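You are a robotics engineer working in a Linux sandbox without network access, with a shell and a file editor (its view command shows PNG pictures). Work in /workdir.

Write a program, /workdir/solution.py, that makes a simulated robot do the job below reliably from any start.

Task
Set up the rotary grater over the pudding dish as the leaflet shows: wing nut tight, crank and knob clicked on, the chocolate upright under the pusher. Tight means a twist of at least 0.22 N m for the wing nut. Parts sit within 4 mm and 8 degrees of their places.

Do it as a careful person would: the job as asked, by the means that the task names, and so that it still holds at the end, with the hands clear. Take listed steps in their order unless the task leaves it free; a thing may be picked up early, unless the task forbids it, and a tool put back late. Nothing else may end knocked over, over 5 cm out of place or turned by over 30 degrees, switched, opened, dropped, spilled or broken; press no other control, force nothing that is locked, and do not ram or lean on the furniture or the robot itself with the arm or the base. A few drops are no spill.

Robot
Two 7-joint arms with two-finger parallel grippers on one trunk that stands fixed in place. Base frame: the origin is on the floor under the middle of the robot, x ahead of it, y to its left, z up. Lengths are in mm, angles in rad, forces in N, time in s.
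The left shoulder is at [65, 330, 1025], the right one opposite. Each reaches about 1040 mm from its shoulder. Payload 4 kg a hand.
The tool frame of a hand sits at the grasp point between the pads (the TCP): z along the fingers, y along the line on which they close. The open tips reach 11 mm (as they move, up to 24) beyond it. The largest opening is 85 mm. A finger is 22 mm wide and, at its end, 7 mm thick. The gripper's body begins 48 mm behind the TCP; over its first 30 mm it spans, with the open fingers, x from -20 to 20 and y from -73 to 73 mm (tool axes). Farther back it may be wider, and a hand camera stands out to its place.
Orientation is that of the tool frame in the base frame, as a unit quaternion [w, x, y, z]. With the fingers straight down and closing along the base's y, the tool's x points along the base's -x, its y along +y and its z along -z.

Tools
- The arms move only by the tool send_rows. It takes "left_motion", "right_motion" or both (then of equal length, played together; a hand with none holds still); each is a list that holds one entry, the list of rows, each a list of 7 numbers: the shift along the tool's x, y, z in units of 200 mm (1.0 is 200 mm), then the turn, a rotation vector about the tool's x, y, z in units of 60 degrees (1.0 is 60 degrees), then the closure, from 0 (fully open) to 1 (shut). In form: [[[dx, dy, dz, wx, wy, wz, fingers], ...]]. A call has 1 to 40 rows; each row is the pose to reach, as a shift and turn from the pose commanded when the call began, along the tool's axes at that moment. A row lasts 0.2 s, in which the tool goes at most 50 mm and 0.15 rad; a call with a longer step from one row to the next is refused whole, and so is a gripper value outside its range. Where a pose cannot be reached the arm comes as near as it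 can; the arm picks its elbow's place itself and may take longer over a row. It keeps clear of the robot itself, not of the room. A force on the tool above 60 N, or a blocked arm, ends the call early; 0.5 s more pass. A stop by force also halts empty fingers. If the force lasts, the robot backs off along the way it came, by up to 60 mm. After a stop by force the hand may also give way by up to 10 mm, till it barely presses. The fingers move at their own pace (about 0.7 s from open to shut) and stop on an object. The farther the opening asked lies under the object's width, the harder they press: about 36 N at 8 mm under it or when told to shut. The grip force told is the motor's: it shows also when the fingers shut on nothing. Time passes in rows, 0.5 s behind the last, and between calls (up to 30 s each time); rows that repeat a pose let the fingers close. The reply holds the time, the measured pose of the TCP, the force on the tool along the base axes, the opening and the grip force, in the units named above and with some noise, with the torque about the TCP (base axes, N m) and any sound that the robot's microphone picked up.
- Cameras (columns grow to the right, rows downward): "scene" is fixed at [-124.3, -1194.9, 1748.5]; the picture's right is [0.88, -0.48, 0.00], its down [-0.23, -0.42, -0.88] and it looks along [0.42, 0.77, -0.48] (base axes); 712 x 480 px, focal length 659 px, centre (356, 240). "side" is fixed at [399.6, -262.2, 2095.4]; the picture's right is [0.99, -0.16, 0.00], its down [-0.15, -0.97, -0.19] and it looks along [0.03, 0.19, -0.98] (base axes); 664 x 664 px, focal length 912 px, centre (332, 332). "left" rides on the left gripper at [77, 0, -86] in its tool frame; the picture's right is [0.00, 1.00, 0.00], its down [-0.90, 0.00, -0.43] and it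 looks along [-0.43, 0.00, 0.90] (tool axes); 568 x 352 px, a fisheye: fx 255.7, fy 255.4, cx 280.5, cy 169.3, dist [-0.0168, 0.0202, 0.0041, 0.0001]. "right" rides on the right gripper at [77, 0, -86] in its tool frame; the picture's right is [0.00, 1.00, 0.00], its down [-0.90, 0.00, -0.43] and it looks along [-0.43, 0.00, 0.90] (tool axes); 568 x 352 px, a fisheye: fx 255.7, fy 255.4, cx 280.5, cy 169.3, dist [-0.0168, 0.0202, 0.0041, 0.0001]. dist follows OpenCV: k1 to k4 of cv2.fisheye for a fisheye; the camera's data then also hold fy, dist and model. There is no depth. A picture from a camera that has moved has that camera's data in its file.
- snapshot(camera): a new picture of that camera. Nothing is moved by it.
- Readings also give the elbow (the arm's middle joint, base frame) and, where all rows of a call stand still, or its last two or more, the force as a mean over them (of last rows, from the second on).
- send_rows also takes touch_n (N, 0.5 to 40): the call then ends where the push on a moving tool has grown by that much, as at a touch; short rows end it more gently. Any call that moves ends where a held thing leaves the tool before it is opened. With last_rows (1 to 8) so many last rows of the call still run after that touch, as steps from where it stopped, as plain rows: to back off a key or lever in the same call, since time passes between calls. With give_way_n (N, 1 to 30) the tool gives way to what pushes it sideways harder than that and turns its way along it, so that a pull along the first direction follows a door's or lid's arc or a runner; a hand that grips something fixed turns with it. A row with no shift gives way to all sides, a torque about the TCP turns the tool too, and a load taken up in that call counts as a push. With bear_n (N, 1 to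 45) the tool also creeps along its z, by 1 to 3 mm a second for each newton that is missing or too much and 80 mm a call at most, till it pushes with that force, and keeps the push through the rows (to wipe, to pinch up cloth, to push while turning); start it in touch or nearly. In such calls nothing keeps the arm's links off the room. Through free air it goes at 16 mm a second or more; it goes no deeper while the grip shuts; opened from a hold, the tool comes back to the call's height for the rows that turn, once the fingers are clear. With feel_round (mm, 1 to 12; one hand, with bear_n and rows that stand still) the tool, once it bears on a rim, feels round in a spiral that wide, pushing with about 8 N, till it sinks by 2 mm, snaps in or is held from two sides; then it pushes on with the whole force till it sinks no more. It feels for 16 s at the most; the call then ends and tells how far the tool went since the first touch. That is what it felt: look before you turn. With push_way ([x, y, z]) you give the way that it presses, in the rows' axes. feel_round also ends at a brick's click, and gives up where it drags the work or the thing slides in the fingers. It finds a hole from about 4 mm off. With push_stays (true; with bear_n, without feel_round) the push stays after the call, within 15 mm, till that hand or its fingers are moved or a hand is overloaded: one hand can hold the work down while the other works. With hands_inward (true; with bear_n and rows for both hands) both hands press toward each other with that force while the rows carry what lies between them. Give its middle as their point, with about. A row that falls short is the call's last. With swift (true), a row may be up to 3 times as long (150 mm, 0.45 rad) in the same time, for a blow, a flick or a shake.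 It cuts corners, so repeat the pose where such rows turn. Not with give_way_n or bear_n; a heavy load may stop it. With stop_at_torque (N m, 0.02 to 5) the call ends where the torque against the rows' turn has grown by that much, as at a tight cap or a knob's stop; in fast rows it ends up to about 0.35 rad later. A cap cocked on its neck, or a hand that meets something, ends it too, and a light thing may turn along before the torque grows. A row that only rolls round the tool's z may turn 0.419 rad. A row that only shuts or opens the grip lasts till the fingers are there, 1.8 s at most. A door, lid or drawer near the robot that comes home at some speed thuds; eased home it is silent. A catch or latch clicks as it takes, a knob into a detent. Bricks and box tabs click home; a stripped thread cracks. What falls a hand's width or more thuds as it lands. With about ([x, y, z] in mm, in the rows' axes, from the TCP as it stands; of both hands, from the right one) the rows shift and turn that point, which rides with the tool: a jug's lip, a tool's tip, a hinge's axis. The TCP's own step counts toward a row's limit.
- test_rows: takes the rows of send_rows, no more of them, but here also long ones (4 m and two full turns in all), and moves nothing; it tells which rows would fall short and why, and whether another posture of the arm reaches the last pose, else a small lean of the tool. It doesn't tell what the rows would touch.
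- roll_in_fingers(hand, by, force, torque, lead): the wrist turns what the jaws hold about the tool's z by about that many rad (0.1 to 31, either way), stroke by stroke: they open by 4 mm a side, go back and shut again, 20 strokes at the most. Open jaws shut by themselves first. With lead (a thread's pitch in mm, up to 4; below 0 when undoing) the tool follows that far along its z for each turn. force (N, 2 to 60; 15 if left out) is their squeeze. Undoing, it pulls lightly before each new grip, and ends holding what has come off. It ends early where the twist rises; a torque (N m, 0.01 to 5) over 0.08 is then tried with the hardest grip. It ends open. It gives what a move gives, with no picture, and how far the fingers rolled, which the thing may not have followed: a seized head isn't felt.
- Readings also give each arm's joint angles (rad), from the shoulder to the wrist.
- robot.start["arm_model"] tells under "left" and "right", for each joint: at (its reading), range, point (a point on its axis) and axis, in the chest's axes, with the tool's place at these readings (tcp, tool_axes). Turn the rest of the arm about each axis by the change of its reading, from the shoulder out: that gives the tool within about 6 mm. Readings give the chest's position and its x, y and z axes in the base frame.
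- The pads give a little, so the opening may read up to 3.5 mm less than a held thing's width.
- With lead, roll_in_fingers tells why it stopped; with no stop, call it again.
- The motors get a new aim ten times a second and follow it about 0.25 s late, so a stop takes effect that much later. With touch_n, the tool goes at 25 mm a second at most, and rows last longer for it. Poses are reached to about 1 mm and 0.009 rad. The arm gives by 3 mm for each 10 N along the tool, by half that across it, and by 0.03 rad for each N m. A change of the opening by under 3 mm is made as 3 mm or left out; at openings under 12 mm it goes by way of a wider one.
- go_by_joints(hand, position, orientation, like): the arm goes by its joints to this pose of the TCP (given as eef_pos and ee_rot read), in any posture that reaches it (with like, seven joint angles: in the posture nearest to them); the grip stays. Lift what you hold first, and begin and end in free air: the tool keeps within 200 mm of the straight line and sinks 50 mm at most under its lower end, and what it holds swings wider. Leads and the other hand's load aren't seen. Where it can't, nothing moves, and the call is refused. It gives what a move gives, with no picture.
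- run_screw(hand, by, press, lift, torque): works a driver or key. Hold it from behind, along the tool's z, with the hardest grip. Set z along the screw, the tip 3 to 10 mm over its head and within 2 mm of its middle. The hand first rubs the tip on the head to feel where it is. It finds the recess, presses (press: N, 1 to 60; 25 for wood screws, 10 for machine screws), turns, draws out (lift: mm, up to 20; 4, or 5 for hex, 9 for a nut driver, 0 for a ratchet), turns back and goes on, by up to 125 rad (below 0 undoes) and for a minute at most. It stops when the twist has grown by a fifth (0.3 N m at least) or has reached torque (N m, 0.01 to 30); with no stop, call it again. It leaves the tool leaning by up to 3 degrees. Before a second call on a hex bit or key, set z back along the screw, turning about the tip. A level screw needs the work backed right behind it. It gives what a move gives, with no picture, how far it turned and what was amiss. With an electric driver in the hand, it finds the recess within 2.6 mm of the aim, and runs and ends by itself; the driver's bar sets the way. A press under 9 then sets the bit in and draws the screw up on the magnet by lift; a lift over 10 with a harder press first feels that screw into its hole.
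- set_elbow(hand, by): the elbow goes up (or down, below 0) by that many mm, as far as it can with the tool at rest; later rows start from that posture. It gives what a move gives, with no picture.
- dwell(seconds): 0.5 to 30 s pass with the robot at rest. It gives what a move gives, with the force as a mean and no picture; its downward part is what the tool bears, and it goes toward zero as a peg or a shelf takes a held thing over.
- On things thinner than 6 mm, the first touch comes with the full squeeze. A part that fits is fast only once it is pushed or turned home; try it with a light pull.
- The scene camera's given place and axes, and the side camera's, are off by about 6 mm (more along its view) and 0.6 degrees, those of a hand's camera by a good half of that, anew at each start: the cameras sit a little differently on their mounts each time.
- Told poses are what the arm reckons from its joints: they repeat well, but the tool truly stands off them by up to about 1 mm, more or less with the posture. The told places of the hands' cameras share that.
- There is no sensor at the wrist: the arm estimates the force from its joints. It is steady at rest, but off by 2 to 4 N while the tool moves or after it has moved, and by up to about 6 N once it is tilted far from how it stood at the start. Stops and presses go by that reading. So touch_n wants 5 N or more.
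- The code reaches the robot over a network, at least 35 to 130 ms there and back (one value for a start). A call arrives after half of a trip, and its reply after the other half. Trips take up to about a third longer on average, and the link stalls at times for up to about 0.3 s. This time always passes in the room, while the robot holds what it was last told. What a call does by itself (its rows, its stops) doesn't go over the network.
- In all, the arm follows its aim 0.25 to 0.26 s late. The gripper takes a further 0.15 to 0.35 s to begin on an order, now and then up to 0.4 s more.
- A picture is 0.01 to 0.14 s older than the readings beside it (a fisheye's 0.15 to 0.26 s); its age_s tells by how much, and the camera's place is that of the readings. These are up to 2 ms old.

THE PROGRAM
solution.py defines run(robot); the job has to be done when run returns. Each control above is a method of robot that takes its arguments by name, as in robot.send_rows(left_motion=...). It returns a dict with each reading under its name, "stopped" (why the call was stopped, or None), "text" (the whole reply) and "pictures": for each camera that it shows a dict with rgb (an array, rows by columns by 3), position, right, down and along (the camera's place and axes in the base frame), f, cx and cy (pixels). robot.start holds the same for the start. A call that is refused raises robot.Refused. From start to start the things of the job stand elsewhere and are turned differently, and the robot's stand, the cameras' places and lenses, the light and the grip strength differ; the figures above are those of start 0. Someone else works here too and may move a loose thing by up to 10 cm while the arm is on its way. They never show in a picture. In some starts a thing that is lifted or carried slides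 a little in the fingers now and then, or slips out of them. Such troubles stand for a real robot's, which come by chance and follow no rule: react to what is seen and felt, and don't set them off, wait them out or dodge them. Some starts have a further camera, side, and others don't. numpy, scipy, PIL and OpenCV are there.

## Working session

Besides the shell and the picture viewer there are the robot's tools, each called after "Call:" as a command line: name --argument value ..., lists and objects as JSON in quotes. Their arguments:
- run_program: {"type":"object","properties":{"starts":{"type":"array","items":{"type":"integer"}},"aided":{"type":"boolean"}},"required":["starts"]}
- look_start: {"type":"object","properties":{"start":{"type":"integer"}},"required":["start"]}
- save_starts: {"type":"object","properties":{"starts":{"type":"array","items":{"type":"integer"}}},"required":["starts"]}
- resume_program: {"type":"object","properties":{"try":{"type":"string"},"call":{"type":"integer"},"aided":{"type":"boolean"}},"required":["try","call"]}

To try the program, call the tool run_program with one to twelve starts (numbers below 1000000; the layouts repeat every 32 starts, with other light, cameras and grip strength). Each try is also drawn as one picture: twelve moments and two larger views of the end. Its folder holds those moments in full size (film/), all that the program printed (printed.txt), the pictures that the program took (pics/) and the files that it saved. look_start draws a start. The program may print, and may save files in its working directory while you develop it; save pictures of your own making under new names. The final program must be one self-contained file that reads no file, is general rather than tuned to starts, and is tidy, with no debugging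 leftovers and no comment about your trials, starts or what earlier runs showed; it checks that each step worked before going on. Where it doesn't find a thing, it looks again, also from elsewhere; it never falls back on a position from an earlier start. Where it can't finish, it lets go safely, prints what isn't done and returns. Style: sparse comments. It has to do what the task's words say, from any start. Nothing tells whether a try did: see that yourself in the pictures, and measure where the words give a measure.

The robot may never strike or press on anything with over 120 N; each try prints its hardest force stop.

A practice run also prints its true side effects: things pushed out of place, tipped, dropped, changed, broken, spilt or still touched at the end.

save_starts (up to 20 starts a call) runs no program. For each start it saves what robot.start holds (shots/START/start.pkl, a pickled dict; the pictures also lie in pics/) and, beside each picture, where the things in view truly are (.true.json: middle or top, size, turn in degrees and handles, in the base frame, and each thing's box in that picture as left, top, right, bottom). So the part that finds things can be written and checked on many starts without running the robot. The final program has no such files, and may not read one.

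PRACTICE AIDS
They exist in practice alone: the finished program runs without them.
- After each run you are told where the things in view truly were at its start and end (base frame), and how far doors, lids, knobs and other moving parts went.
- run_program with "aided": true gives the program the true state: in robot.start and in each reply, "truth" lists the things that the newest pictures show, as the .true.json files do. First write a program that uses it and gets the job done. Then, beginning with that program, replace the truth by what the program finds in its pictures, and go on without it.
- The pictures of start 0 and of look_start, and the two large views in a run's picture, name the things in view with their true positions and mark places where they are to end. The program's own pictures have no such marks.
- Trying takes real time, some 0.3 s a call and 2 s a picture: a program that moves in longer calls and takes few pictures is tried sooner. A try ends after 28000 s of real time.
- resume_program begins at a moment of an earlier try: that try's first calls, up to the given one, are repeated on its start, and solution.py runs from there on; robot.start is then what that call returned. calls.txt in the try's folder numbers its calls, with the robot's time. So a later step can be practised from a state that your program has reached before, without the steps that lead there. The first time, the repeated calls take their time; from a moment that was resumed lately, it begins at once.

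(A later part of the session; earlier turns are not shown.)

```bash
cd /workdir && wc -c src/*.py; cat src/m_job.py
```

```text
  4498 src/a_geom.py
  5480 src/b_view.py
  7349 src/c_parts.py
 12592 src/d_see.py
  4278 src/e_kin.py
  9108 src/f_room.py
  3692 src/g_arm.py
 12718 src/h_plan.py
  6422 src/i_cell.py
 12630 src/j_watch.py
  5052 src/k_handle.py
  5579 src/l_next.py
 17728 src/m_job.py
107126 total


# ---------------------------------------------------------------- the job

SWING = 58
TIGHT = 0.36


class Job(Strategy):
    def __init__(self, robot):
        super().__init__(robot)
        self.tight, self.screwed, self.landings, self.unseen = False, 0, 0, set()

    def aim(self, plan, own_turn):
        """Look at the held part and its seat; gives the seat, with the part's own turn in it."""
        arm, name = plan.arm, plan.name
        view = arm.look()
        self.locate_in_hand(view, arm)
        self.locate_assembly(view, plan.goal.pose[:3, 3] + 0.4 * plan.goal.out)
        if name == "knob":
            self.locate_crank(view)
        self.watch(view)
        seat = seat_of(name, self.at, self.loose) @ own_turn
        if name == "knob":
            seat[:3, :3] = (self.at["housing"] @ SEATS["crank"].pose @ own_turn)[:3, :3]
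        far, turned = gap(seat @ inv(arm.held), plan.goal.pose @ inv(plan.held))
        if (far > 8 or turned > 10) and not any(Planner(self, name, self.at).places(arm.held, plan.width, [plan.goal._replace(pose=seat)])):
            raise Trouble(f"the {name} has shifted in the fingers")
        return seat

    def insert(self, arm, seat, aside):
        """Slide the held part along its axis into its seat, or else back out. It is aimed `aside` mm farther from
        the camera, the way in which a picture tells least."""
        name, way, lead, slack = arm.holds, -seat[:3, 2], SEATS[arm.holds].lead, SEATS[arm.holds].slack
        sight = seat[:3, 3] - lead * way - (arm.T @ EYE)[:3, 3]
        T = moved(seat @ inv(arm.held), aside * unit(sight - (sight @ way) * way))

        def short():
            if arm.opening < arm.width - 5:
                raise Trouble(f"the {name} has slipped out of the fingers")
            return (T[:3, 3] - arm.T[:3, 3]) @ way

        arm.go(moved(T, (4 - lead) * way), step=5, rest=2, touch_n=10)
        arm.move(moved(T, (0 if name == "chocolate" else 4) * way), step=1.5, touch_n=7)
        if short() > slack - 0.5 and name != "knob":
            arm.slide(-2 * way)
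            arm.follow([arm.T] * 3, bear_n=8, feel_round=4, push_way=(way @ arm.T[:3, :3]).tolist())
        if short() < slack:
            return True
        arm.go(moved(arm.T, (short() - lead) * way), step=5)
        return False

    def back_drum(self, plan):
        other, found = self.other(plan.arm), self.backing_pose(plan, self.at)
        if found is None:
            raise Trouble("the other hand can't get behind the drum")
        (T, posture), out = found, self.at["drum"][:3, 2]
        other.open_to(36)
        self.travel(other, moved(T, 10 * out + 60 * EZ), posture)
        other.go(moved(T, 10 * out), step=8, touch_n=12)
        other.move(moved(T, -4 * out), step=1, touch_n=5)
        other.slide(0.8 * out)

    def click_on(self, arm, way):
        """Press with both hands toward each other until the part snaps on; if no snap is heard, try it with a pull."""
        name, ways = arm.holds, {arm: way, self.other(arm): -way}
        idle = {hand: hand.force for hand in ways}

        def push(hand):
            return (idle[hand] - hand.force) @ ways[hand]

        def press(steps):
            self.call("send_rows", **{hand.side + "_motion": hand.rows([moved(hand.T, d * ways[hand])] * 3) for hand, d in steps.items()})

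        for force in np.arange(7, 48 if name == "crank" else 32, 4):
            if not self.snapped:
                press({hand: np.clip(0.4 * (force - push(hand)), -2, 4) for hand in ways})
        for _ in range(4):
            if max(map(push, ways)) > 3:
                press({hand: -0.35 * max(push(hand) + 1, 0) for hand in ways})
        if self.snapped:
            return True
        T = arm.T
        arm.move(moved(T, -SEATS[name].lead * way), step=1, touch_n=6)
        if arm.opening < arm.width - 5:
            raise Trouble(f"the {name} has slipped out of the fingers")
        return gap(T, arm.T)[0] < 6

    def seat(self, plan):
        arm, name, other = plan.arm, plan.name, self.other(plan.arm)
        own_turn = inv(seat_of(name, self.at, self.loose)) @ plan.goal.pose
        self.fetch(plan)
        if name in CLICKED:
            self.back_drum(plan)
        for aside in (0, 1.5, -1.5, 0):
            seat, self.snapped = self.aim(plan, own_turn), False
            done = self.insert(arm, seat, aside) and (name not in CLICKED or self.click_on(arm, -seat[:3, 2]))
            if done:
                break
        if name in CLICKED:
            other.move(moved(other.T, 10 * self.at["drum"][:3, 2]), step=5)
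            self.withdraw(other)
        if not done:
            self.set_aside(name)
            raise Trouble(f"the {name} doesn't go in")
        if name == "knob":
            self.at["crank"] = self.at["housing"] @ SEATS["crank"].pose
            plumb = self.at["crank"] @ SEATS["knob"].pose
            arm.slide(plumb[:3, 3] - seat[:3, 3], step=2, touch_n=10)
            seat = plumb
        self.loose.discard(name)
        arm.holds, self.at[name] = None, moved(seat, -27.3 * EZ) if name == "chocolate" else seat
        self.let_go(arm)
        self.confirm(name, [arm.look()])
        if name == "chocolate":
            self.check_landing(arm)

    def check_landing(self, arm):
        """The chocolate falls the last bit and may bounce aside; then it comes out again, after the hopper."""
        arm.open_to(85)
        views = self.look_at(arm, apply(self.at["chocolate"], 30 * EZ), heading(arm.T[:3, 0]), 90, 160)
        if views and self.landings < 3 and abs(self.locate_chocolate(views + [arm.look(), arm.look()])) > 2.8:
            self.landings += 1
            self.loose |= {"hopper", "chocolate"}

    def sits(self, name, views):
        """Do the pictures show the part in its seat?"""
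        T = self.at[name]
        if name == "chocolate":  # in the dark chute it shows no edges
            return right_colour(views, name, T, self.at) and self.sits("hopper", views)
        match = polish(views, name, refit(views, name, T, self.at, SEATED, WIDE[1:]), self.at, SEATED)
        return match.share > 0.4 and apart(name, match.pose, T)[0] < 5

    def confirm(self, name, views):
        """Make sure that the part is in its seat; it counts as loose again if it shows elsewhere."""
        T = self.at[name]
        if self.sits(name, views) or any(self.sits(name, self.look_closely(centre(name, T), *way)) for way in ((0, 80), (60, 50), (-60, 50))):
            return
        self.loose.add(name)
        self.missing.add(name)
        self.find_missing()
        if name not in self.missing:
            raise Trouble(f"the {name} isn't in its place")
        self.loose.discard(name)
        self.put(name, T)
        self.unseen.add(name)

    def nut_postures(self):
        """The arm and lean that turn the wing nut most easily, and the posture to begin in."""
        base, points, best = self.at["base"], cloud({k: T for k, T in self.at.items() if k not in ("nut", "washer", "base")}), (np.inf,)
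        for arm, tilt in product(self.arms, (45, 50, 40)):
            poses = [wrench(base, 0, tilt) @ shift(z=-45)] + [wrench(base, swing, tilt) for swing in (0, 30, SWING, 30, 0, -30, -SWING)]
            space = self.space(arm, points, hand_balls(46), alone=True)
            Q, cost = space.thread([space.postures(T, 14) for T in poses], arm.q)
            free = min(hand_clearance(T, 46, points) for T in poses)
            if free > 3 and Q:
                strokes = [wrench(base, SWING * np.sin(a), tilt) for a in np.arange(0, 11, np.pi / 10)]
                cost += 20 / free + abs(tilt - 45) / 2 + max(60 - space.elbow_room(Q[0], strokes), 0) / 2
                best = min(best, (cost + 12 * self.setbacks["dish", arm], arm, tilt, Q[0]), key=lambda option: option[0])
        if len(best) == 1:
            raise Lost("there is no room to turn the wing nut")
        return best[1:]

    def tighten(self):
        """Turn the wing nut stroke by stroke, taking it now by its hub, now by its wing tips."""
        arm, tilt, posture = self.nut_postures()
        self.busy = arm
        self.park(self.other(arm))
        arm.open_to(46)
        self.travel(arm, wrench(self.at["base"], 0, tilt) @ shift(z=-45), posture)
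        view = arm.look()
        self.locate_assembly(view, self.at["nut"][:3, 3])
        self.locate_wings(view)
        base, stud = self.at["base"], self.at["base"] @ STUD

        def swing():
            return heading((inv(base) @ arm.T)[:3, 2]) - 90

        def swings(to, step):
            return np.r_[np.linspace(swing(), to, int(abs(to - swing()) / step) + 2)[1:], to, to]

        def twist():
            return (arm.moment + np.cross(arm.T[:3, 3] - stud[:3, 3], arm.force))[2]

        wings, limit = heading((inv(base) @ self.at["nut"])[:3, 0]) - 90, 0.4
        arm.go(wrench(base, 0, tilt), step=5, touch_n=12)
        for _ in range(45):
            wings, nearly = (wings + SWING - 18) % 180 - SWING + 18, self.screwed > 5.2 * 360
            start = min(wings, SWING)
            back = [wrench(base, s, tilt) for s in swings(start, 8)]
            if self.space(arm).elbow_room(arm.q, back + [wrench(base, s, tilt) for s in np.linspace(start, -SWING, 12)]) < 0:
                self.setbacks["dish", arm] += 1
                break
            arm.check(arm.follow(back))
            arm.open_to(0, wrench(base, start, tilt))
            if arm.opening < 12:
                self.loose.add("nut")
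                self.missing.add("nut")
                raise Trouble("the wing nut isn't on its stud")
            stroke = [stud @ turn(EZ, s - swing()) @ inv(stud) @ arm.T for s in swings(-SWING, 4 if nearly else 8)]
            stopped = arm.follow(stroke, stop_at_torque=limit if nearly else 0.7)["stopped"]
            loaded, lag = twist(), 11 if arm.opening < 20 else np.clip(wings - start + 4, 60, 85)
            arm.open_to(46)
            self.screwed += np.clip(wings - swing() - lag, 0, 130)
            wings = swing() + lag
            self.at["nut"] = stud @ shift(z=max(20.6 - self.screwed / 360, 14.5)) @ turn(EZ, wings + 90)
            self.tight = loaded - twist() > TIGHT and self.screwed > 4 * 360
            if self.tight:
                break
            limit = min(limit + 0.1, 0.7) if stopped else limit
        arm.follow([wrench(base, s, tilt) for s in swings(np.clip(swing(), -40, 40), 8)])
        arm.go(arm.T @ shift(z=-25), step=8)
        self.withdraw(arm)
        if not self.tight:
            raise Trouble("the wing nut doesn't get tight")

    def turn_base(self):
        """Slide the base round by its post until its stud is on the robot's side; first clear the room for that."""
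        base, others = self.at["base"], {k: T for k, T in self.at.items() if k != "base"}
        points, offsets = cloud(others), plane(np.arange(-24, 25, 4), np.arange(-24, 25, 4), 0).reshape(-1, 3)
        spots = base[:3, 3] + offsets
        room = np.minimum(cKDTree(points * (1, 1, 0)).query(spots * (1, 1, 0))[0], room_gap(self.walls, spots))
        best = (np.minimum(room, 118) - 0.15 * np.linalg.norm(offsets, axis=1)).argmax()
        if room[best] < 110:
            name = min(self.loose, key=lambda k: np.linalg.norm((apply(others[k], CLOUD[k]) - spots[best])[:, :2], axis=1).min())
            return self.set_aside(name, disc(spots[best], 120))

        def way(base, by):
            return [pose(spots[best]) @ turn(EZ, a) @ pose(R=base[:3, :3]) for a in np.linspace(0, by, int(abs(by) / 6) + 2)]

        options, short_way = [(np.inf,)], wrap(-90 - heading(base[:3, 0]))
        for arm, S, tilt, by in product(self.arms, spins(4), (0, 20, -20), (short_way, short_way - 360 * np.sign(short_way))):
            grip = POST @ S @ pinch(across(0, 16), tilt, 22, 12)
            poses = [moved(base @ grip, 70 * EZ), base @ grip] + [T @ grip for T in way(base, by)[::-4][::-1]]
            if abs(by) < 200 and min(hand_clearance(T, 40, points) for T in poses) > 8:
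                space = self.space(arm, points, hand_balls(40), alone=True)
                Q, cost = space.thread([space.postures(T, 14) for T in poses], arm.q)
                cost += max(60 - space.elbow_room(Q[0], poses), 0) / 2 if Q else 0
                options.append((cost + abs(tilt) / 5 + 12 * self.setbacks["housing", arm], arm, grip, by, Q))
        if min(option[0] for option in options) == np.inf:
            raise Lost("the base can't be turned")
        _, arm, grip, by, Q = min(options, key=lambda option: option[0])
        self.busy = arm
        self.park(self.other(arm))
        arm.open_to(40)
        self.travel(arm, moved(base @ grip, 70 * EZ), Q[0])
        view = arm.look()
        self.locate_assembly(view, (base @ POST)[:3, 3])
        self.watch(view)
        if self.missing:
            raise Trouble("something has been moved")
        base = self.at["base"]
        arm.go(base @ grip, step=5, touch_n=10)
        self.missing.add("base")
        arm.open_to(0)
        if abs(arm.opening - 22) > 4:
            raise Trouble("the fingers have missed the post")
        arm.go(moved(arm.T, 12 * EZ), step=3, rest=2)
        arm.check(arm.follow([moved(T @ grip, 4 * EZ) for T in way(base, by)[:1] * 3 + way(base, by) + way(base, by)[-1:]]))
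        self.put("base", way(base, by)[-1])
        arm.move(moved(arm.T, -12 * EZ), step=3, rest=2)
        arm.open_to(40)
        arm.go(moved(arm.T, 70 * EZ), step=10)
        self.locate_assembly(arm.look(), (self.at["base"] @ POST)[:3, 3])

    def recover(self):
        """After a mishap: give up what has slipped out, and get the empty hands clear."""
        for arm in self.arms:
            if arm.holds and arm.opening < arm.width - 5:
                self.missing.add(arm.holds)
                arm.holds = None
            if not arm.holds:
                if arm.closure > 0.99:
                    arm.open_to(min(85, arm.opening + PLAY))
                self.withdraw(arm)

    def find_again(self, name):
        """Find the missing things; the part in hand may have fallen right into its seat."""
        if name in self.missing and name in self.at and name not in CLICKED and "base" not in self.missing:
            before, self.at[name] = self.at[name], seat_of(name, self.at, self.loose)
            if apart(name, before, self.at[name])[0] < SEATS[name].lead + 15 and name != "chocolate":
                if self.sits(name, self.look_closely(centre(name, self.at[name]))):
                    self.loose.discard(name)
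                    return self.missing.discard(name)
            self.at[name] = before
        self.find_missing()
        if self.missing:
            raise Lost(f"can't find the {' and the '.join(sorted(self.missing))}")

    def step(self):
        """Do the next thing; false when nothing is left."""
        name = next((name for name in SEATS if name in self.loose), None)
        held = next((arm.holds for arm in self.arms if arm.holds), None)
        if not self.oriented:
            self.get_bearings()
        elif held and (held != name or "base" in self.missing):
            self.set_aside(held)
        elif self.missing and not held:
            self.find_again(name)
        elif name == "housing" and not held and abs(wrap(heading(self.at["base"][:3, 0]) + 90)) > 35:
            self.turn_base()
        elif "chocolate" in self.loose and not held and self.aloft("chocolate"):
            self.loose.add("hopper")
            self.set_aside("hopper" if self.aloft("hopper") else "chocolate")
        elif "nut" not in self.loose and not self.tight:
            self.tighten()
        elif name:
            plan, mounts = self.next_move(name)
            self.seat(plan) if mounts else self.set_down(plan)
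        else:
            return self.inspect()
        return True

    def inspect(self):
        """A last look at the whole; true if something has come loose."""
        views = self.look_closely(centre("hopper", self.at["hopper"]), 0, 65)
        for name in ("dish", "crank", "knob", "hopper", "pusher"):
            self.unseen.discard(name)
            self.confirm(name, views)
        return bool(self.loose)

    def do(self):
        troubles, troubled = Counter(), False
        while True:
            try:
                if troubled:
                    self.recover()
                troubled, self.busy = False, None
                if not self.step():
                    return
            except (Trouble, self.robot.Refused) as trouble:
                print("trying again:", trouble)
                name, troubled = next((name for name in SEATS if name in self.loose), None), True
                troubles[name] += 1
                self.setbacks[name, self.busy] += troubles[name] > 1 or "arm" in str(trouble)
                if troubles[name] > 9:
                    raise Lost("too many things went wrong")

    def finish(self):
        """Put down what is still held, take the hands clear, and tell what isn't done."""
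        for arm in self.arms if self.room else ():
            with suppress(Trouble, self.robot.Refused):
                if arm.holds:
                    self.lower(arm)
                self.recover()
                self.park(arm)
        undone = [f"the {name} isn't mounted" for name in SEATS if name in self.loose]
        undone += [f"the {name} can't be seen in its place" for name in sorted(self.unseen - self.loose)]
        undone += ["the wing nut isn't tight"] * (not self.tight)
        print("not done: " + "; ".join(undone) if undone else "the grater is set up")


def run(robot):
    job = Job(robot)
    try:
        job.do()
    except Lost as reason:
        print("giving up:", reason)
    finally:
        job.finish()
```

```bash
cd /workdir && cat dev_tail.py
```

```text
# ---- dev logging
import pickle, time, traceback, functools, sys
np.set_printoptions(precision=1, suppress=True, linewidth=220)
_LOG = open('trace.txt', 'w'); _N = [0]; _T0 = time.time(); _JOB = []; _TAG = ['']; _DEPTH = [0]
NAMES={'grater base':'base','grater housing':'housing','thick washer':'washer','pudding dish':'dish','grater drum':'drum','grater hopper':'hopper','chocolate chunk':'chocolate','grater pusher':'pusher','wing nut':'nut','grater crank':'crank','crank knob':'knob','drum rest':'rest'}
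CAP = 2700; _TROUBLES = [0]
class _Cap(BaseException): pass
def log(*a):
    print(f'[{_N[0]} {time.time()-_T0:.0f}s]', ' ' * _DEPTH[0], *a, file=_LOG, flush=True)
def _state(job):
    return dict(at=dict(job.at), loose=set(job.loose), missing=set(job.missing), corner=job.corner, tight=getattr(job,'tight',False), screwed=getattr(job,'screwed',0), moves=Counter(job.detours),
                arms={a.side: (a.mount, a.closure, a.holds, a.held, a.width) for a in job.arms}, n=_N[0])
class _Robot:
    def __init__(s, robot): s.r = robot; s.start = robot.start; s.Refused = robot.Refused
    def __getattr__(s, name):
        def f(**kw):
            if time.time() - _T0 > CAP or _TROUBLES[0] > 6: raise _Cap()
            try: r = getattr(s.r, name)(**kw)
            except s.Refused as e:
                log('REFUSED', name, str(e)[:300]); raise
            _N[0] += 1
            if name in ('send_rows', 'go_by_joints') and _JOB:
                with open('q.pkl', 'ab') as o: pickle.dump((_N[0], _TAG[0], name, kw, {a.side: (a.q, a.T, np.array(r[a.side + '_joint angles']), read_pose(r, a.side), np.array(r[a.side + '_elbow'])) for a in _JOB[0].arms}), o)
            if name == 'snapshot':
                j = _JOB[0]; cam = kw['camera']
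                rec = dict(tag=f'{_TAG[0]}@{_N[0]}', cam=cam, pic=r['pictures'][cam], truth=r.get('truth'), left=j.left.T, right=j.right.T, op=(j.left.opening, j.right.opening), mount=getattr(getattr(j, cam, None), 'mount', None), state=_state(j))
                with open('log.pkl', 'ab') as o: pickle.dump(rec, o)
                s.truth = {NAMES[t['name']]: t for t in r.get('truth') or [] if t['name'] in NAMES}
            else:
                ex = [l for l in r['text'].split('\n') if l.strip() and not l.startswith(('left_','right_','chest','clock','truth','left joints','right joints','stops so far','hardest press'))]
                side = kw.get('hand') or ('left' if 'left_motion' in kw else 'right' if 'right_motion' in kw else None)
                opts = {k: v for k, v in kw.items() if k in ('touch_n', 'feel_round', 'stop_at_torque')}
                for sd in ([side] if side and not ('left_motion' in kw and 'right_motion' in kw) else ['left','right'] if side else []):
                    log('  .', name[:4], sd[0], np.array(r[sd + '_eef_pos']), 'F', np.array(r[sd + '_contact_force']), 'Mz', r[sd + '_moment'][2], *(['sw', round(heading((inv(_JOB[0].at['base']) @ read_pose(r, sd))[:3, 2]) - 90), round(_JOB[0].screwed)] if _TAG[0].startswith('tighten') else []), 'op', r[sd + '_opening'], opts or '', ' | '.join(ex)[:260], *(['q', r[sd + '_joint angles']] if 'out of reach' in r['text'] or 'leant' in r['text'] else []))
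                if not side and ex: log('  .', name, ' | '.join(ex)[:260])
            return r
        return f
def _mid(name):
    P = MESH[name].tris.reshape(-1, 3); return (P.min(0) + P.max(0)) / 2
def _err(job, name):
    t = getattr(job.robot, 'truth', {}).get(name)
    return '' if t is None or name not in job.at else f"err {apply(job.at[name], _mid(name)) - t['centre']} tilt {t.get('tilt')} yaw {t.get('yaw')}"
def _show(x):
    if isinstance(x, Plan):
        E = x.goal.pose @ inv(x.held)
        return f'<{x.name} {x.arm.side} c{x.cost:.0f} w{x.width:.0f} lean {lean(x.pick):.0f}/{lean(E):.0f} cam {E[2,0]:.1f} n{len(x.poses)} to {x.goal.pose[:3,3]}>'
    if isinstance(x, Arm): return x.side
    if isinstance(x, Match): return f'M({x.share:.2f},{x.length})'
    if isinstance(x, (str, bool, float, np.floating)): return f'{x:.2f}' if isinstance(x, (float, np.floating)) else str(x)
    if isinstance(x, tuple): return ' '.join(map(_show, x))
    return ''
def _wrap(cls, name, tag=False, quiet=False):
    f = getattr(cls, name)
    @functools.wraps(f)
    def g(self, *a, **k):
        if tag: _TAG[0] = name + '_' + next((x.name if isinstance(x, Plan) else x for x in a if isinstance(x, (Plan, str))), '')
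        if not quiet: log(name, *map(_show, a))
        _TROUBLES[0] += name == 'recover' and _TAG[0] != 'finish'
        if name == 'finish': _TAG[0] = 'finish'
        if name in ('set_down', 'find_missing', 'turn_base'): _EV.append(name + (':' + a[0].name if a else ''))
        if name == 'step':
            with open('steps.pkl', 'ab') as o: pickle.dump(_state(self), o)
        _DEPTH[0] += 1; before = dict(self.at); _BEST[0] = Match(None, 0, 0)
        try: r = f(self, *a, **k)
        except Exception as e:
            _DEPTH[0] -= 1
            if not hasattr(e, 'told'): log('!!', name, repr(e)[:200]); e.told = 1
            raise
        _DEPTH[0] -= 1
        if name == 'locate_crank': log(name, _show(r), 'swing', round(np.degrees(np.arcsin(self.at['crank'][2, 1])), 1), _err(self, 'crank'))
        elif name == 'locate_chocolate':
            t = self.robot.truth; log(name, _show(r), 'true', (vec(*t['chocolate']['centre']) - t['hopper']['centre']) @ self.at['housing'][:3, :3] if 'chocolate' in t and 'hopper' in t else ''); _EV.append(f'choc{r:.1f}')
            if FORCE and self.landings == 0: return 9
        elif name == 'watch':
            if self.missing: log('watch missing', self.missing)
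        elif name == 'shut_in':
            if r: log('shut_in', a[0])
        elif name.startswith('locate') or name == 'sits':
            n = a[1] if name == 'locate' else 'base' if name == 'locate_assembly' else a[1].holds if name == 'locate_in_hand' else 'nut' if name == 'locate_wings' else a[0]
            T = _BEST[0].pose if name == 'sits' and _BEST[0].pose is not None and n != 'chocolate' else self.at[n]
            log(name, n, _show(_BEST[0]), _show(r), 'moved', centre(n, T) - centre(n, before[n]), f'{apart(n, T, before[n])[1]:.1f}deg', _err(self, n))
        elif name == 'recognise':
            for n in self.at:
                if n not in before or before[n] is not self.at[n]: log('   found', n, centre(n, self.at[n]), self.at[n][2, :3], _err(self, n))
            log('   missing', self.missing)
        elif _show(r) and name != 'step': log(name, '->', _show(r))
        return r
    setattr(cls, name, g)
_EV = []; _LAST = [None]; _BEST = [Match(None, 0, 0)]
_fit0 = fit
def fit(*a, **k):
    _LAST[0] = _fit0(*a, **k); _BEST[0] = max(_BEST[0], _LAST[0], key=share); return _LAST[0]
for _n in ('step', 'next_move', 'lay_anew', 'insert', 'click_on', 'let_go', 'recover', 'back_drum', 'recognise', 'nut_postures', 'make_way', 'clear_round', 'finish'):
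    if hasattr(Job, _n): _wrap(Job, _n)
for _n in ('take', 'set_down', 'seat', 'tighten', 'aim', 'find_missing', 'get_bearings', 'turn_base', 'inspect', 'confirm'):
    if hasattr(Job, _n): _wrap(Job, _n, True, _n == 'confirm')
for _n in ('locate', 'locate_assembly', 'locate_in_hand', 'sits', 'locate_crank', 'locate_wings', 'locate_chocolate', 'watch', 'shut_in'): _wrap(Job, _n, quiet=True)
_init0 = Job.__init__
def _init(self, robot):
    _init0(self, robot); _JOB.append(self)
Job.__init__ = _init
_run0 = run
RESUME = FORCE = None
def run(robot):
    if RESUME:
        import glob
        d = glob.glob(f'/workdir/runs/{RESUME[0]}')[0]; S = []
        with open(d + '/steps.pkl', 'rb') as f:
            while f.peek(1): S.append(pickle.load(f))
        st = [s for s in S if s['n'] == RESUME[1]][-1]; _N[0] = st['n']
        robot.start.setdefault('arm_model', pickle.load(open('/workdir/shots/0/start.pkl', 'rb'))['arm_model'])
        def bearings(job):
            job.at, job.loose, job.missing, job.corner, job.tight, job.detours = (st[k] for k in ('at', 'loose', 'missing', 'corner', 'tight', 'moves'))
            job.oriented = True; job.room = kitchen(job.corner); job.screwed = st.get('screwed', 0)
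            for a in job.arms: a.mount, a.closure, a.holds, a.held, a.width = st['arms'][a.side]
        Job.get_bearings = bearings
    try: _run0(_Robot(robot))
    except _Cap: log('CAP'); print('CAP')
    except Exception:
        log(traceback.format_exc()); print(traceback.format_exc()[-300:])
    try:
        j = _JOB[0]; print('summary', ' '.join(_EV))
    except Exception: pass
    log('END', _JOB[0].reply['clock'], 'loose', _JOB[0].loose); print('calls', _N[0], 'real', round(time.time() - _T0), 'loose', _JOB[0].loose)
```

```bash
cd /workdir && cat src/a_geom.py src/b_view.py src/c_parts.py
```

```text
from collections import Counter, defaultdict, namedtuple
from contextlib import suppress
from functools import cache, cached_property
from itertools import islice, product

import numpy as np
import cv2
from scipy import ndimage
from scipy.spatial import ConvexHull, cKDTree
from scipy.spatial.distance import cdist
from scipy.spatial.transform import Rotation

EX, EY, EZ = np.eye(3)


# ---------------------------------------------------------------- poses

def vec(*v):
    return np.array(v, float)


def unit(v):
    return v / (np.linalg.norm(v, axis=-1, keepdims=True) + 1e-12)


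def rot(v):
    return cv2.Rodrigues(np.asarray(v, float))[0]


def rotvec(R):
    return Rotation.from_matrix(R[:3, :3]).as_rotvec()


def pose(p=(0, 0, 0), R=None):
    T = np.eye(4)
    T[:3, 3] = p
    if R is not None:
        T[:3, :3] = R
    return T


def shift(x=0, y=0, z=0):
    return pose((x, y, z))


def turn(axis, degrees):
    return pose(R=rot(axis * np.radians(degrees)))


def inv(T):
    return pose(-T[:3, :3].T @ T[:3, 3], T[:3, :3].T)


def apply(T, P):
    return np.asarray(P, float) @ T[:3, :3].T + T[:3, 3]


def moved(T, d):
    return pose(T[:3, 3] + d, T[:3, :3])


def heading(v):
    return np.degrees(np.arctan2(v[1], v[0]))


def angle(a, b):
    return np.degrees(np.arccos(np.clip(unit(a) @ unit(b), -1, 1)))


def wrap(degrees, period=360):
    return (degrees + period / 2) % period - period / 2


def gap(A, B):
    """Distance (mm) and turn (degrees) between two poses."""
    return np.linalg.norm(A[:3, 3] - B[:3, 3]), np.degrees(np.linalg.norm(rotvec(inv(A) @ B)))


# ---------------------------------------------------------------- meshes

class Mesh:
    """Triangles, and the edges that a picture may show, each with the normals of its two faces."""

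    def __init__(self, tris, edges, normals):
        self.tris, self.edges, self.normals = tris, edges, normals

    def __add__(self, other):
        return Mesh(*(np.concatenate([getattr(self, k), getattr(other, k)]) for k in ("tris", "edges", "normals")))

    def at(self, T):
        return Mesh(apply(T, self.tris), apply(T, self.edges), self.normals @ T[:3, :3].T)


def circle(r, n=24):
    a = np.arange(n) * 2 * np.pi / n
    return r * np.c_[np.cos(a), np.sin(a)]


def rect(w, d, r=0):
    corners = np.array([[1, 1], [-1, 1], [-1, -1], [1, -1]]) * vec(w / 2 - r, d / 2 - r)
    if not r:
        return corners
    arcs = circle(r, 20)
    return np.array([c + arcs[(5 * i + k) % 20] for i, c in enumerate(corners) for k in range(6)])


def loft(*levels):
    """Solid through (outline, z) levels that run up its outside and down its inside."""
    rings = [np.c_[o, np.full(len(o), z)] for o, z in levels]
    V = np.array([0 * rings[0] + rings[0].mean(0), *rings, 0 * rings[-1] + rings[-1].mean(0)])
    a, b = V[:-1], V[1:]
    a2, b2 = np.roll(a, -1, 1), np.roll(b, -1, 1)
    N = unit(np.cross(b2 - a, b - a2))
    tris = np.concatenate([np.stack([a, a2, b2], 2)[1:].reshape(-1, 3, 3),
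                           np.stack([a, b2, b], 2)[:-1].reshape(-1, 3, 3)])
    edges = np.concatenate([np.stack([b[:-1], b2[:-1]], 2), np.stack([a, b], 2)[1:-1]]).reshape(-1, 2, 3)
    normals = np.concatenate([np.stack([N[:-1], N[1:]], 2), np.stack([np.roll(N, 1, 1), N], 2)[1:-1]]).reshape(-1, 2, 3)
    real = (normals[:, 0] * normals[:, 1]).sum(1) < 0.9999
    return Mesh(tris, edges[real], normals[real])


def lathe(*profile, n=24):
    return loft(*((circle(r, n), z) for r, z in profile))


def box(w, d, z0, z1, r=0):
    return loft((rect(w, d, r), z0), (rect(w, d, r), z1))


def rim(r, z, n=24):
    """The edge of a hole in a face that looks along z."""
    P = np.c_[circle(r, n), np.full(n, z)]
    Q = np.roll(P, -1, 0)
    inward = -unit((P + Q) * vec(1, 1, 0))
    return Mesh(np.zeros((0, 3, 3)), np.stack([P, Q], 1), np.stack([0 * P + EZ, 0.5 * inward + 0.87 * EZ * 0.9], 1))


def hidden(P, tris, eye, slack=0.7):
    """Which points lie behind the triangles, seen from the eye."""
    t = tris - eye
    n = np.cross(t[:, 1] - t[:, 0], t[:, 2] - t[:, 0])
    h = (n * t[:, 0]).sum(1)
    t, n, h = t[h < -1e-6], n[h < -1e-6], h[h < -1e-6]
    D = (P - eye).astype(np.float32)
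    far = np.linalg.norm(D, axis=1, keepdims=True)
    D = D / far
    inside = np.ones((len(P), len(t)), bool)
    for k in range(3):
        inside &= D @ unit(np.cross(t[:, k], t[:, (k + 1) % 3])).T.astype(np.float32) < 0
    return (inside & ((D * (far - slack)) @ n.T.astype(np.float32) < h)).any(1)


# ---------------------------------------------------------------- pictures

class View:
    """A picture with its camera; `mount` corrects the told camera pose, `screen` is the hand before it."""

    def __init__(self, pic, mount=None, screen=None):
        self.pic, self.screen = pic, screen
        R = np.c_[pic["right"], pic["down"], pic["along"]]
        self.told = pose(pic["position"], Rotation.from_matrix(R).as_matrix())
        self.mount = np.eye(4) if mount is None else mount
        self.rgb = pic["rgb"].astype(np.float32)
        r, g, b = self.rgb.transpose(2, 0, 1)
        light = cv2.GaussianBlur((r + g + b) / 3, (0, 0), 0.6)
        tint = [cv2.GaussianBlur(c, (0, 0), 0.8) for c in (1.2 * (r - g), 2.0 * (g - b))]
        self.channels = np.dstack([light, *tint]) * (100 / np.percentile(light[light > 8], 75))

    @property
    def T(self):
        return self.told @ self.mount

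    def pixels(self, C):
        """Picture coordinates of points in the camera's frame."""
        p = self.pic
        x, y, z = np.moveaxis(C, -1, 0)
        if p.get("model") == "fisheye":
            r = np.hypot(x, y) + 1e-9
            t = np.arctan2(r, z)
            k, t2 = p["dist"], t * t
            scale = t * (1 + t2 * (k[0] + t2 * (k[1] + t2 * (k[2] + t2 * k[3])))) / r
        else:
            scale = 1 / np.maximum(z, 1e-3)
        return np.stack([p["cx"] + p["f"] * x * scale, p["cy"] + p.get("fy", p["f"]) * y * scale], -1)

    def project(self, P):
        return self.pixels(apply(inv(self.T), P))

    def shows(self, uv, margin=4):
        h, w = self.rgb.shape[:2]
        u, v = uv[..., 0], uv[..., 1]
        ok = (u > margin) & (u < w - 1 - margin) & (v > margin) & (v < h - 1 - margin)
        if self.pic.get("model") == "fisheye":
            ok &= np.hypot(u - self.pic["cx"], v - self.pic["cy"]) < 0.47 * w - margin
        return ok

    @cached_property
    def behind_hand(self):
        mask = np.zeros(self.rgb.shape[:2], np.uint8)
        for corners in self.project(self.screen):
            cv2.fillConvexPoly(mask, corners.round().astype(np.int32), 1)
        return cv2.dilate(mask, np.ones((9, 9), np.uint8))

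    def blind(self, points):
        """The pixels that show the hand, or the things that these points cover."""
        mask, uv = np.zeros_like(self.behind_hand), self.project(points)
        u, v = uv[self.shows(uv, 0)].round().astype(int).T
        mask[v, u] = 1
        return self.behind_hand | cv2.erode(cv2.dilate(mask, np.ones((13, 13), np.uint8)), np.ones((9, 9), np.uint8))

    def sees(self, uv, blind=None):
        """Which places of the picture show what lies beyond the hand."""
        return self.shows(uv) & (self.sample(self.behind_hand if blind is None else blind, uv) == 0)

    def sample(self, image, uv):
        uv = uv.astype(np.float32)
        return cv2.remap(image, uv[..., 0], uv[..., 1], cv2.INTER_LINEAR, borderMode=cv2.BORDER_REPLICATE)

    def edge_points(self, mesh, T, screens=(), step=2.5):
        """Visible edge points of the mesh at T: edge index, place along it, picture normal, is it an outline."""
        M = inv(self.T) @ T
        eye = inv(M)[:3, 3]
        sight = unit(eye - mesh.edges.mean(1))
        facing = (mesh.normals * sight[:, None]).sum(2)
        outline = (facing[:, 0] > 0) != (facing[:, 1] > 0)
        crease = (facing.min(1) > 0) & ((mesh.normals[:, 0] * mesh.normals[:, 1]).sum(1) < 0.8)
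        idx = np.flatnonzero(outline | crease)
        ends = self.pixels(apply(M, mesh.edges[idx]))
        total = np.r_[0, np.cumsum(np.minimum(np.linalg.norm(ends[:, 1] - ends[:, 0], axis=1), 600))]
        at = np.arange(step / 2, total[-1], step)
        k = np.searchsorted(total, at) - 1
        idx, s = idx[k], ((at - total[k]) / np.diff(total)[k])[:, None]
        a, b = mesh.edges[idx, 0], mesh.edges[idx, 1]
        P = a + s * (b - a)
        uv = self.pixels(apply(M, P))
        way = unit(self.pixels(apply(M, P + 0.2 * unit(b - a))) - uv)
        normal = np.c_[way[:, 1], -way[:, 0]]
        out = unit(mesh.normals[idx].sum(1))
        normal *= np.sign(((self.pixels(apply(M, P + 0.2 * out)) - uv) * normal).sum(1) + 1e-12)[:, None]
        keep = self.shows(uv)
        if keep.any():
            keep &= ~hidden(P + 0.15 * out, mesh.tris, eye)
        for tris in screens:
            if keep.any():
                keep &= ~hidden(apply(T, P), tris, self.T[:3, 3])
        return idx[keep], s[keep], normal[keep], outline[idx[keep]]

    def find_edges(self, uv, normal, reach, span):
        """Offset along each normal of the likeliest edge, looking `span` pixels to both sides, and its strength."""
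        steps = np.arange(-reach - 1, reach + 1.01, 0.5)
        line = uv[:, None] + steps[None, :, None] * normal[:, None]
        side = (np.c_[-normal[:, 1], normal[:, 0]] * span[:, None])[:, None]
        profile = sum(self.sample(self.channels, line + k * side) for k in np.linspace(-1, 1, 5)) / 5
        slope = np.linalg.norm(profile[:, 2:] - profile[:, :-2], axis=2)
        mid = slope[:, 1:-1]
        peak = (mid >= slope[:, :-2]) & (mid >= slope[:, 2:])
        best = (peak * mid / (mid + 8) * np.exp(-0.5 * (steps[2:-2] / (0.7 * reach)) ** 2)).argmax(1)
        i = np.arange(len(uv))
        a, b, c = slope[i, best], slope[i, best + 1], slope[i, best + 2]
        fine = np.clip(0.5 * (a - c) / np.minimum(a - 2 * b + c, -1e-6), -0.5, 0.5)
        return steps[2:-2][best] + 0.5 * fine, b * peak[i, best]


# ---------------------------------------------------------------- the parts (mm; each goes into its place along its -z)

COUNTER = 900
PLATE = 18
PIN = 52.2
POST, STUD, RECESS = shift(29.7, 16, PLATE), shift(29.7, -42.2, PLATE), shift(-37.2, 15.3, PLATE)
AXLE = shift(z=89.5) @ turn(EY, 90)
DOWN = turn(EY, 180)


def base_fittings():
    stud = lathe((2.9, -1), (2.9, 22.6), (2, 24.6), n=12)
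    return box(22, 22, -1, 35).at(POST) + stud.at(STUD) + rim(24.8, 0, 32).at(RECESS)


def housing_mesh():
    barrel = lathe((25.4, 27), (25.4, -28.1), (28.2, -28.1), (28.2, 33.1), (6.1, 33.1), (6.1, 27), n=32).at(AXLE)
    outer, inner = rect(40.4, 35.2), rect(33.7, 29)
    neck = loft((outer, 108), (outer, 129.7), (inner, 129.7), (inner, 113))
    tab = box(27.3, 60.3, 0, 6.5).at(shift(y=-41.8)) + rim(3.7, 6.5, 12).at(shift(y=-58.2))
    return box(32.4, 32.2, 0, 63.5) + barrel + neck + tab


def nut_mesh():
    outline = np.array([[7.4, 4], [15, 6], [17, 8], [17, 16.7], [15, 18.7], [11, 18.7], [9, 16.7], [7.4, 11.3]])
    wing = loft((outline, -1.7), (outline, 1.7)).at(turn(EX, 90))
    return lathe((3.1, 0), (8, 0), (8, 11.3), (3.1, 11.3), (3.1, 0), n=16) + wing + wing.at(turn(EZ, 180))


def crank_mesh():
    hub = lathe((12.4, 0), (12.4, 17.3), (11, 19.8))
    return hub + box(60, 15.7, 0, 6.9, 6).at(shift(30)) + lathe((4, 6), (4, 30), n=12).at(shift(PIN))


def hopper_mesh():
    outer, skirt, inner = rect(47.1, 42.1), rect(42.8, 37.8), rect(33.7, 28.5)
    return loft((inner, 10), (skirt, 10), (skirt, 0), (outer, 0), (outer, 40.3), (inner, 40.3), (inner, 10))


MESH = {
    "base": box(180, 124, 1.8, PLATE, 14) + base_fittings(),
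    "housing": housing_mesh(),
    "washer": lathe((3.45, 0), (10.8, 0), (10.8, 7.8), (3.45, 7.8), (3.45, 0)),
    "nut": nut_mesh(),
    "dish": lathe((23.2, 0), (24.3, 9.9), (28.55, 21.7), (28.65, 36.6), (26.7, 36.6), (26.7, 30.4), n=32),
    "drum": lathe((4.55, 0), (4.55, 22.8), (20, 22.8), (22.7, 25.6), (22.7, 78.3), (26.2, 78.3), (26.2, 96), (18.7, 96), (18.7, 50), n=32),
    "rest": box(48, 48, 0, 13),
    "crank": crank_mesh(),
    "knob": lathe((4.6, 12), (4.6, 0), (10.5, 0), (10.5, 22.5), (12.25, 29.4), (10.75, 34.7)),
    "hopper": hopper_mesh(),
    "chocolate": box(22.4, 22.4, 0, 30),
    "pusher": box(31.1, 26.2, 0, 36) + lathe((7, 35), (7, 42.6), (12.6, 42.6), (12.7, 53), (9.2, 56)),
}


def surface_points(mesh, spacing=4):
    points = []
    for a, b, c in mesh.tris:
        n = int(max(np.linalg.norm(b - a), np.linalg.norm(c - a)) / spacing * 1.5) + 1
        i, j = np.triu_indices(n + 1)
        points.append(a + np.outer(i, b - a) / n + np.outer(n - j, c - a) / n)
    points = np.concatenate(points)
    return points[np.unique(np.round(points / spacing), axis=0, return_index=True)[1]]


CLOUD = {name: surface_points(mesh) for name, mesh in MESH.items()}
CENTRE = {name: P.mean(0) * ((1, 1, 1) if name in ("housing", "crank") else EZ) for name, P in CLOUD.items()}
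CENTRE["washer"], CENTRE["chocolate"] = 3.9 * EZ, 15 * EZ
RADIUS = {name: np.linalg.norm(P - CENTRE[name], axis=1).max() for name, P in CLOUD.items()}


def spins(n):
    return [turn(EZ, 360 * k / n) for k in range(n)]


SPINS = {name: spins(n) for name, n in dict(housing=1, washer=24, nut=2, dish=24, drum=24, crank=1, knob=24,
                                            hopper=2, chocolate=4, pusher=2).items()}
ALIKE = SPINS | {name: SPINS[name] + [T @ shift(z=height) @ DOWN for T in SPINS[name]]
                 for name, height in (("washer", 7.8), ("chocolate", 30))}


@cache
def rests(name):
    """The poses in which a part can lie on a flat top, with its centre above the origin; the usual one first."""
    faces = ConvexHull(MESH[name].tris.reshape(-1, 3)).equations
    heights = -(faces[:, :3] @ CENTRE[name] + faces[:, 3])
    feet = CENTRE[name] + heights[:, None] * faces[:, :3]
    stable = (feet @ faces[:, :3].T + faces[:, 3]).max(1) < 0.1
    found = [(EX, 29)] if name == "drum" else [(-EZ, CENTRE[name][2])]
    for down, height in zip(faces[stable, :3], heights[stable]) if name in ALIKE else ():
        if all(angle(down, S[:3, :3] @ d) > 14 or abs(height - h) > 2.5 for d, h in found for S in ALIKE[name]):
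            found.append((down, height))
    return [shift(z=h) @ pose(R=Rotation.align_vectors([-EZ], [d])[0].as_matrix()) @ pose(-CENTRE[name]) for d, h in found]


def cloud(at):
    return np.concatenate([np.zeros((1, 3))] + [apply(T, CLOUD[name]) for name, T in at.items()])


def scene(at):
    meshes = [MESH[name].at(T) for name, T in at.items()]
    return sum(meshes[1:], meshes[0])


# ---------------------------------------------------------------- the hand (tool frame)

EYE = shift(76.7, 0, -86) @ turn(EY, -25.5) @ turn(EZ, 90)


def tip_reach(opening):
    return 11 + 0.945 * (np.sqrt(57.1 ** 2 - (opening / 2 - 4.9) ** 2) - 43)


@cache
def hand_boxes(opening):
    """(low corner, high corner) of the boxes that enclose the hand, the fingers first."""
    tip, y = tip_reach(opening), opening / 2
    knuckle, knee = 62 + 0.15 * opening, 62 + 0.3 * opening
    side = [((-11, y, tip - 38), (11, y + 7.5, tip)),
            ((-16, y, tip - 52), (16, y + 31, tip - 38)),
            ((-20, y / 2, -50), (20, (y + 31 + knuckle) / 2, tip - 52)),
            ((-20, 0, -knee - 8), (20, knuckle, -50))]
    mirrored = [((a[0], -b[1], a[2]), (b[0], -a[1], b[2])) for a, b in side]
    body = [((-20, -40, -100), (20, 40, -48)), ((-39, -25, -310), (39, 25, -100)), ((-25, -39, -310), (25, 39, -100)),
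            ((-56, -17, -123), (-30, 17, -81)), ((60, -17, -118), (101, 17, -79)), ((38, -46, -163), (83, 46, -139))]
    return np.array([b for pair in zip(side, mirrored) for b in pair] + body, float)


def hand_screen(opening):
    """Triangles of what the hand hides from its own camera."""
    boxes = hand_boxes(opening)[:9] + np.array([[-1.2], [1.2]])
    return np.concatenate([box(*(b - a)[:2], a[2], b[2]).at(shift(*(a + b)[:2] / 2)).tris for a, b in boxes])


def finger_mesh():
    """The edges of the fully open fingers that the hand's camera shows best."""
    a, b, c, d = vec(11, 49.04, 7.06), vec(11, 44.16, 6.5), vec(11, 41.11, 6.88), vec(-11, 42.82, 10.46)
    e, f, g = vec(-11, 42.75, -29), vec(11, 44.11, -27.09), vec(11, 49.77, -27.17)
    spans = [(a, c, 0.12, 0.88)] * 4 + [(c, d, 0.12, 0.85), (f, g, 0.1, 0.9)] * 2 + [(d, e, 0.1, 0.6), (b, f, 0.05, 0.9), (a, g, 0.03, 0.25)]
    edges = np.array([[p + s0 * (q - p), p + s1 * (q - p)] for p, q, s0, s1 in spans])
    edges = np.r_[edges, edges * vec(1, -1, 1)]
    return Mesh(np.zeros((0, 3, 3)), edges, np.tile([EX, -EX], (len(edges), 1, 1)))


def hand_clearance(T, opening, points):
    """Distance of the nearest point from the hand at T; the fingers may come 3 mm nearer than the rest."""
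    P = apply(inv(T), points)
    P = P[(np.abs(P[:, 0] - 22) < 95) & (np.abs(P[:, 1]) < 100) & (P[:, 2] < 40)].astype(np.float32)
    if not len(P):
        return 15
    boxes = hand_boxes(opening).astype(np.float32)
    out = np.maximum(boxes[:, :1] - P, P - boxes[:, 1:])
    free = np.sqrt((np.maximum(out, 0) ** 2).sum(2).min(1))
    return min(15, np.where(free > 0, free + 3 * (np.arange(len(free)) < 2), -5).min())


@cache
def hand_corners(opening):
    boxes = hand_boxes(opening)
    return np.stack([boxes[:, k, range(3)] for k in np.ndindex(2, 2, 2)], 1)
```

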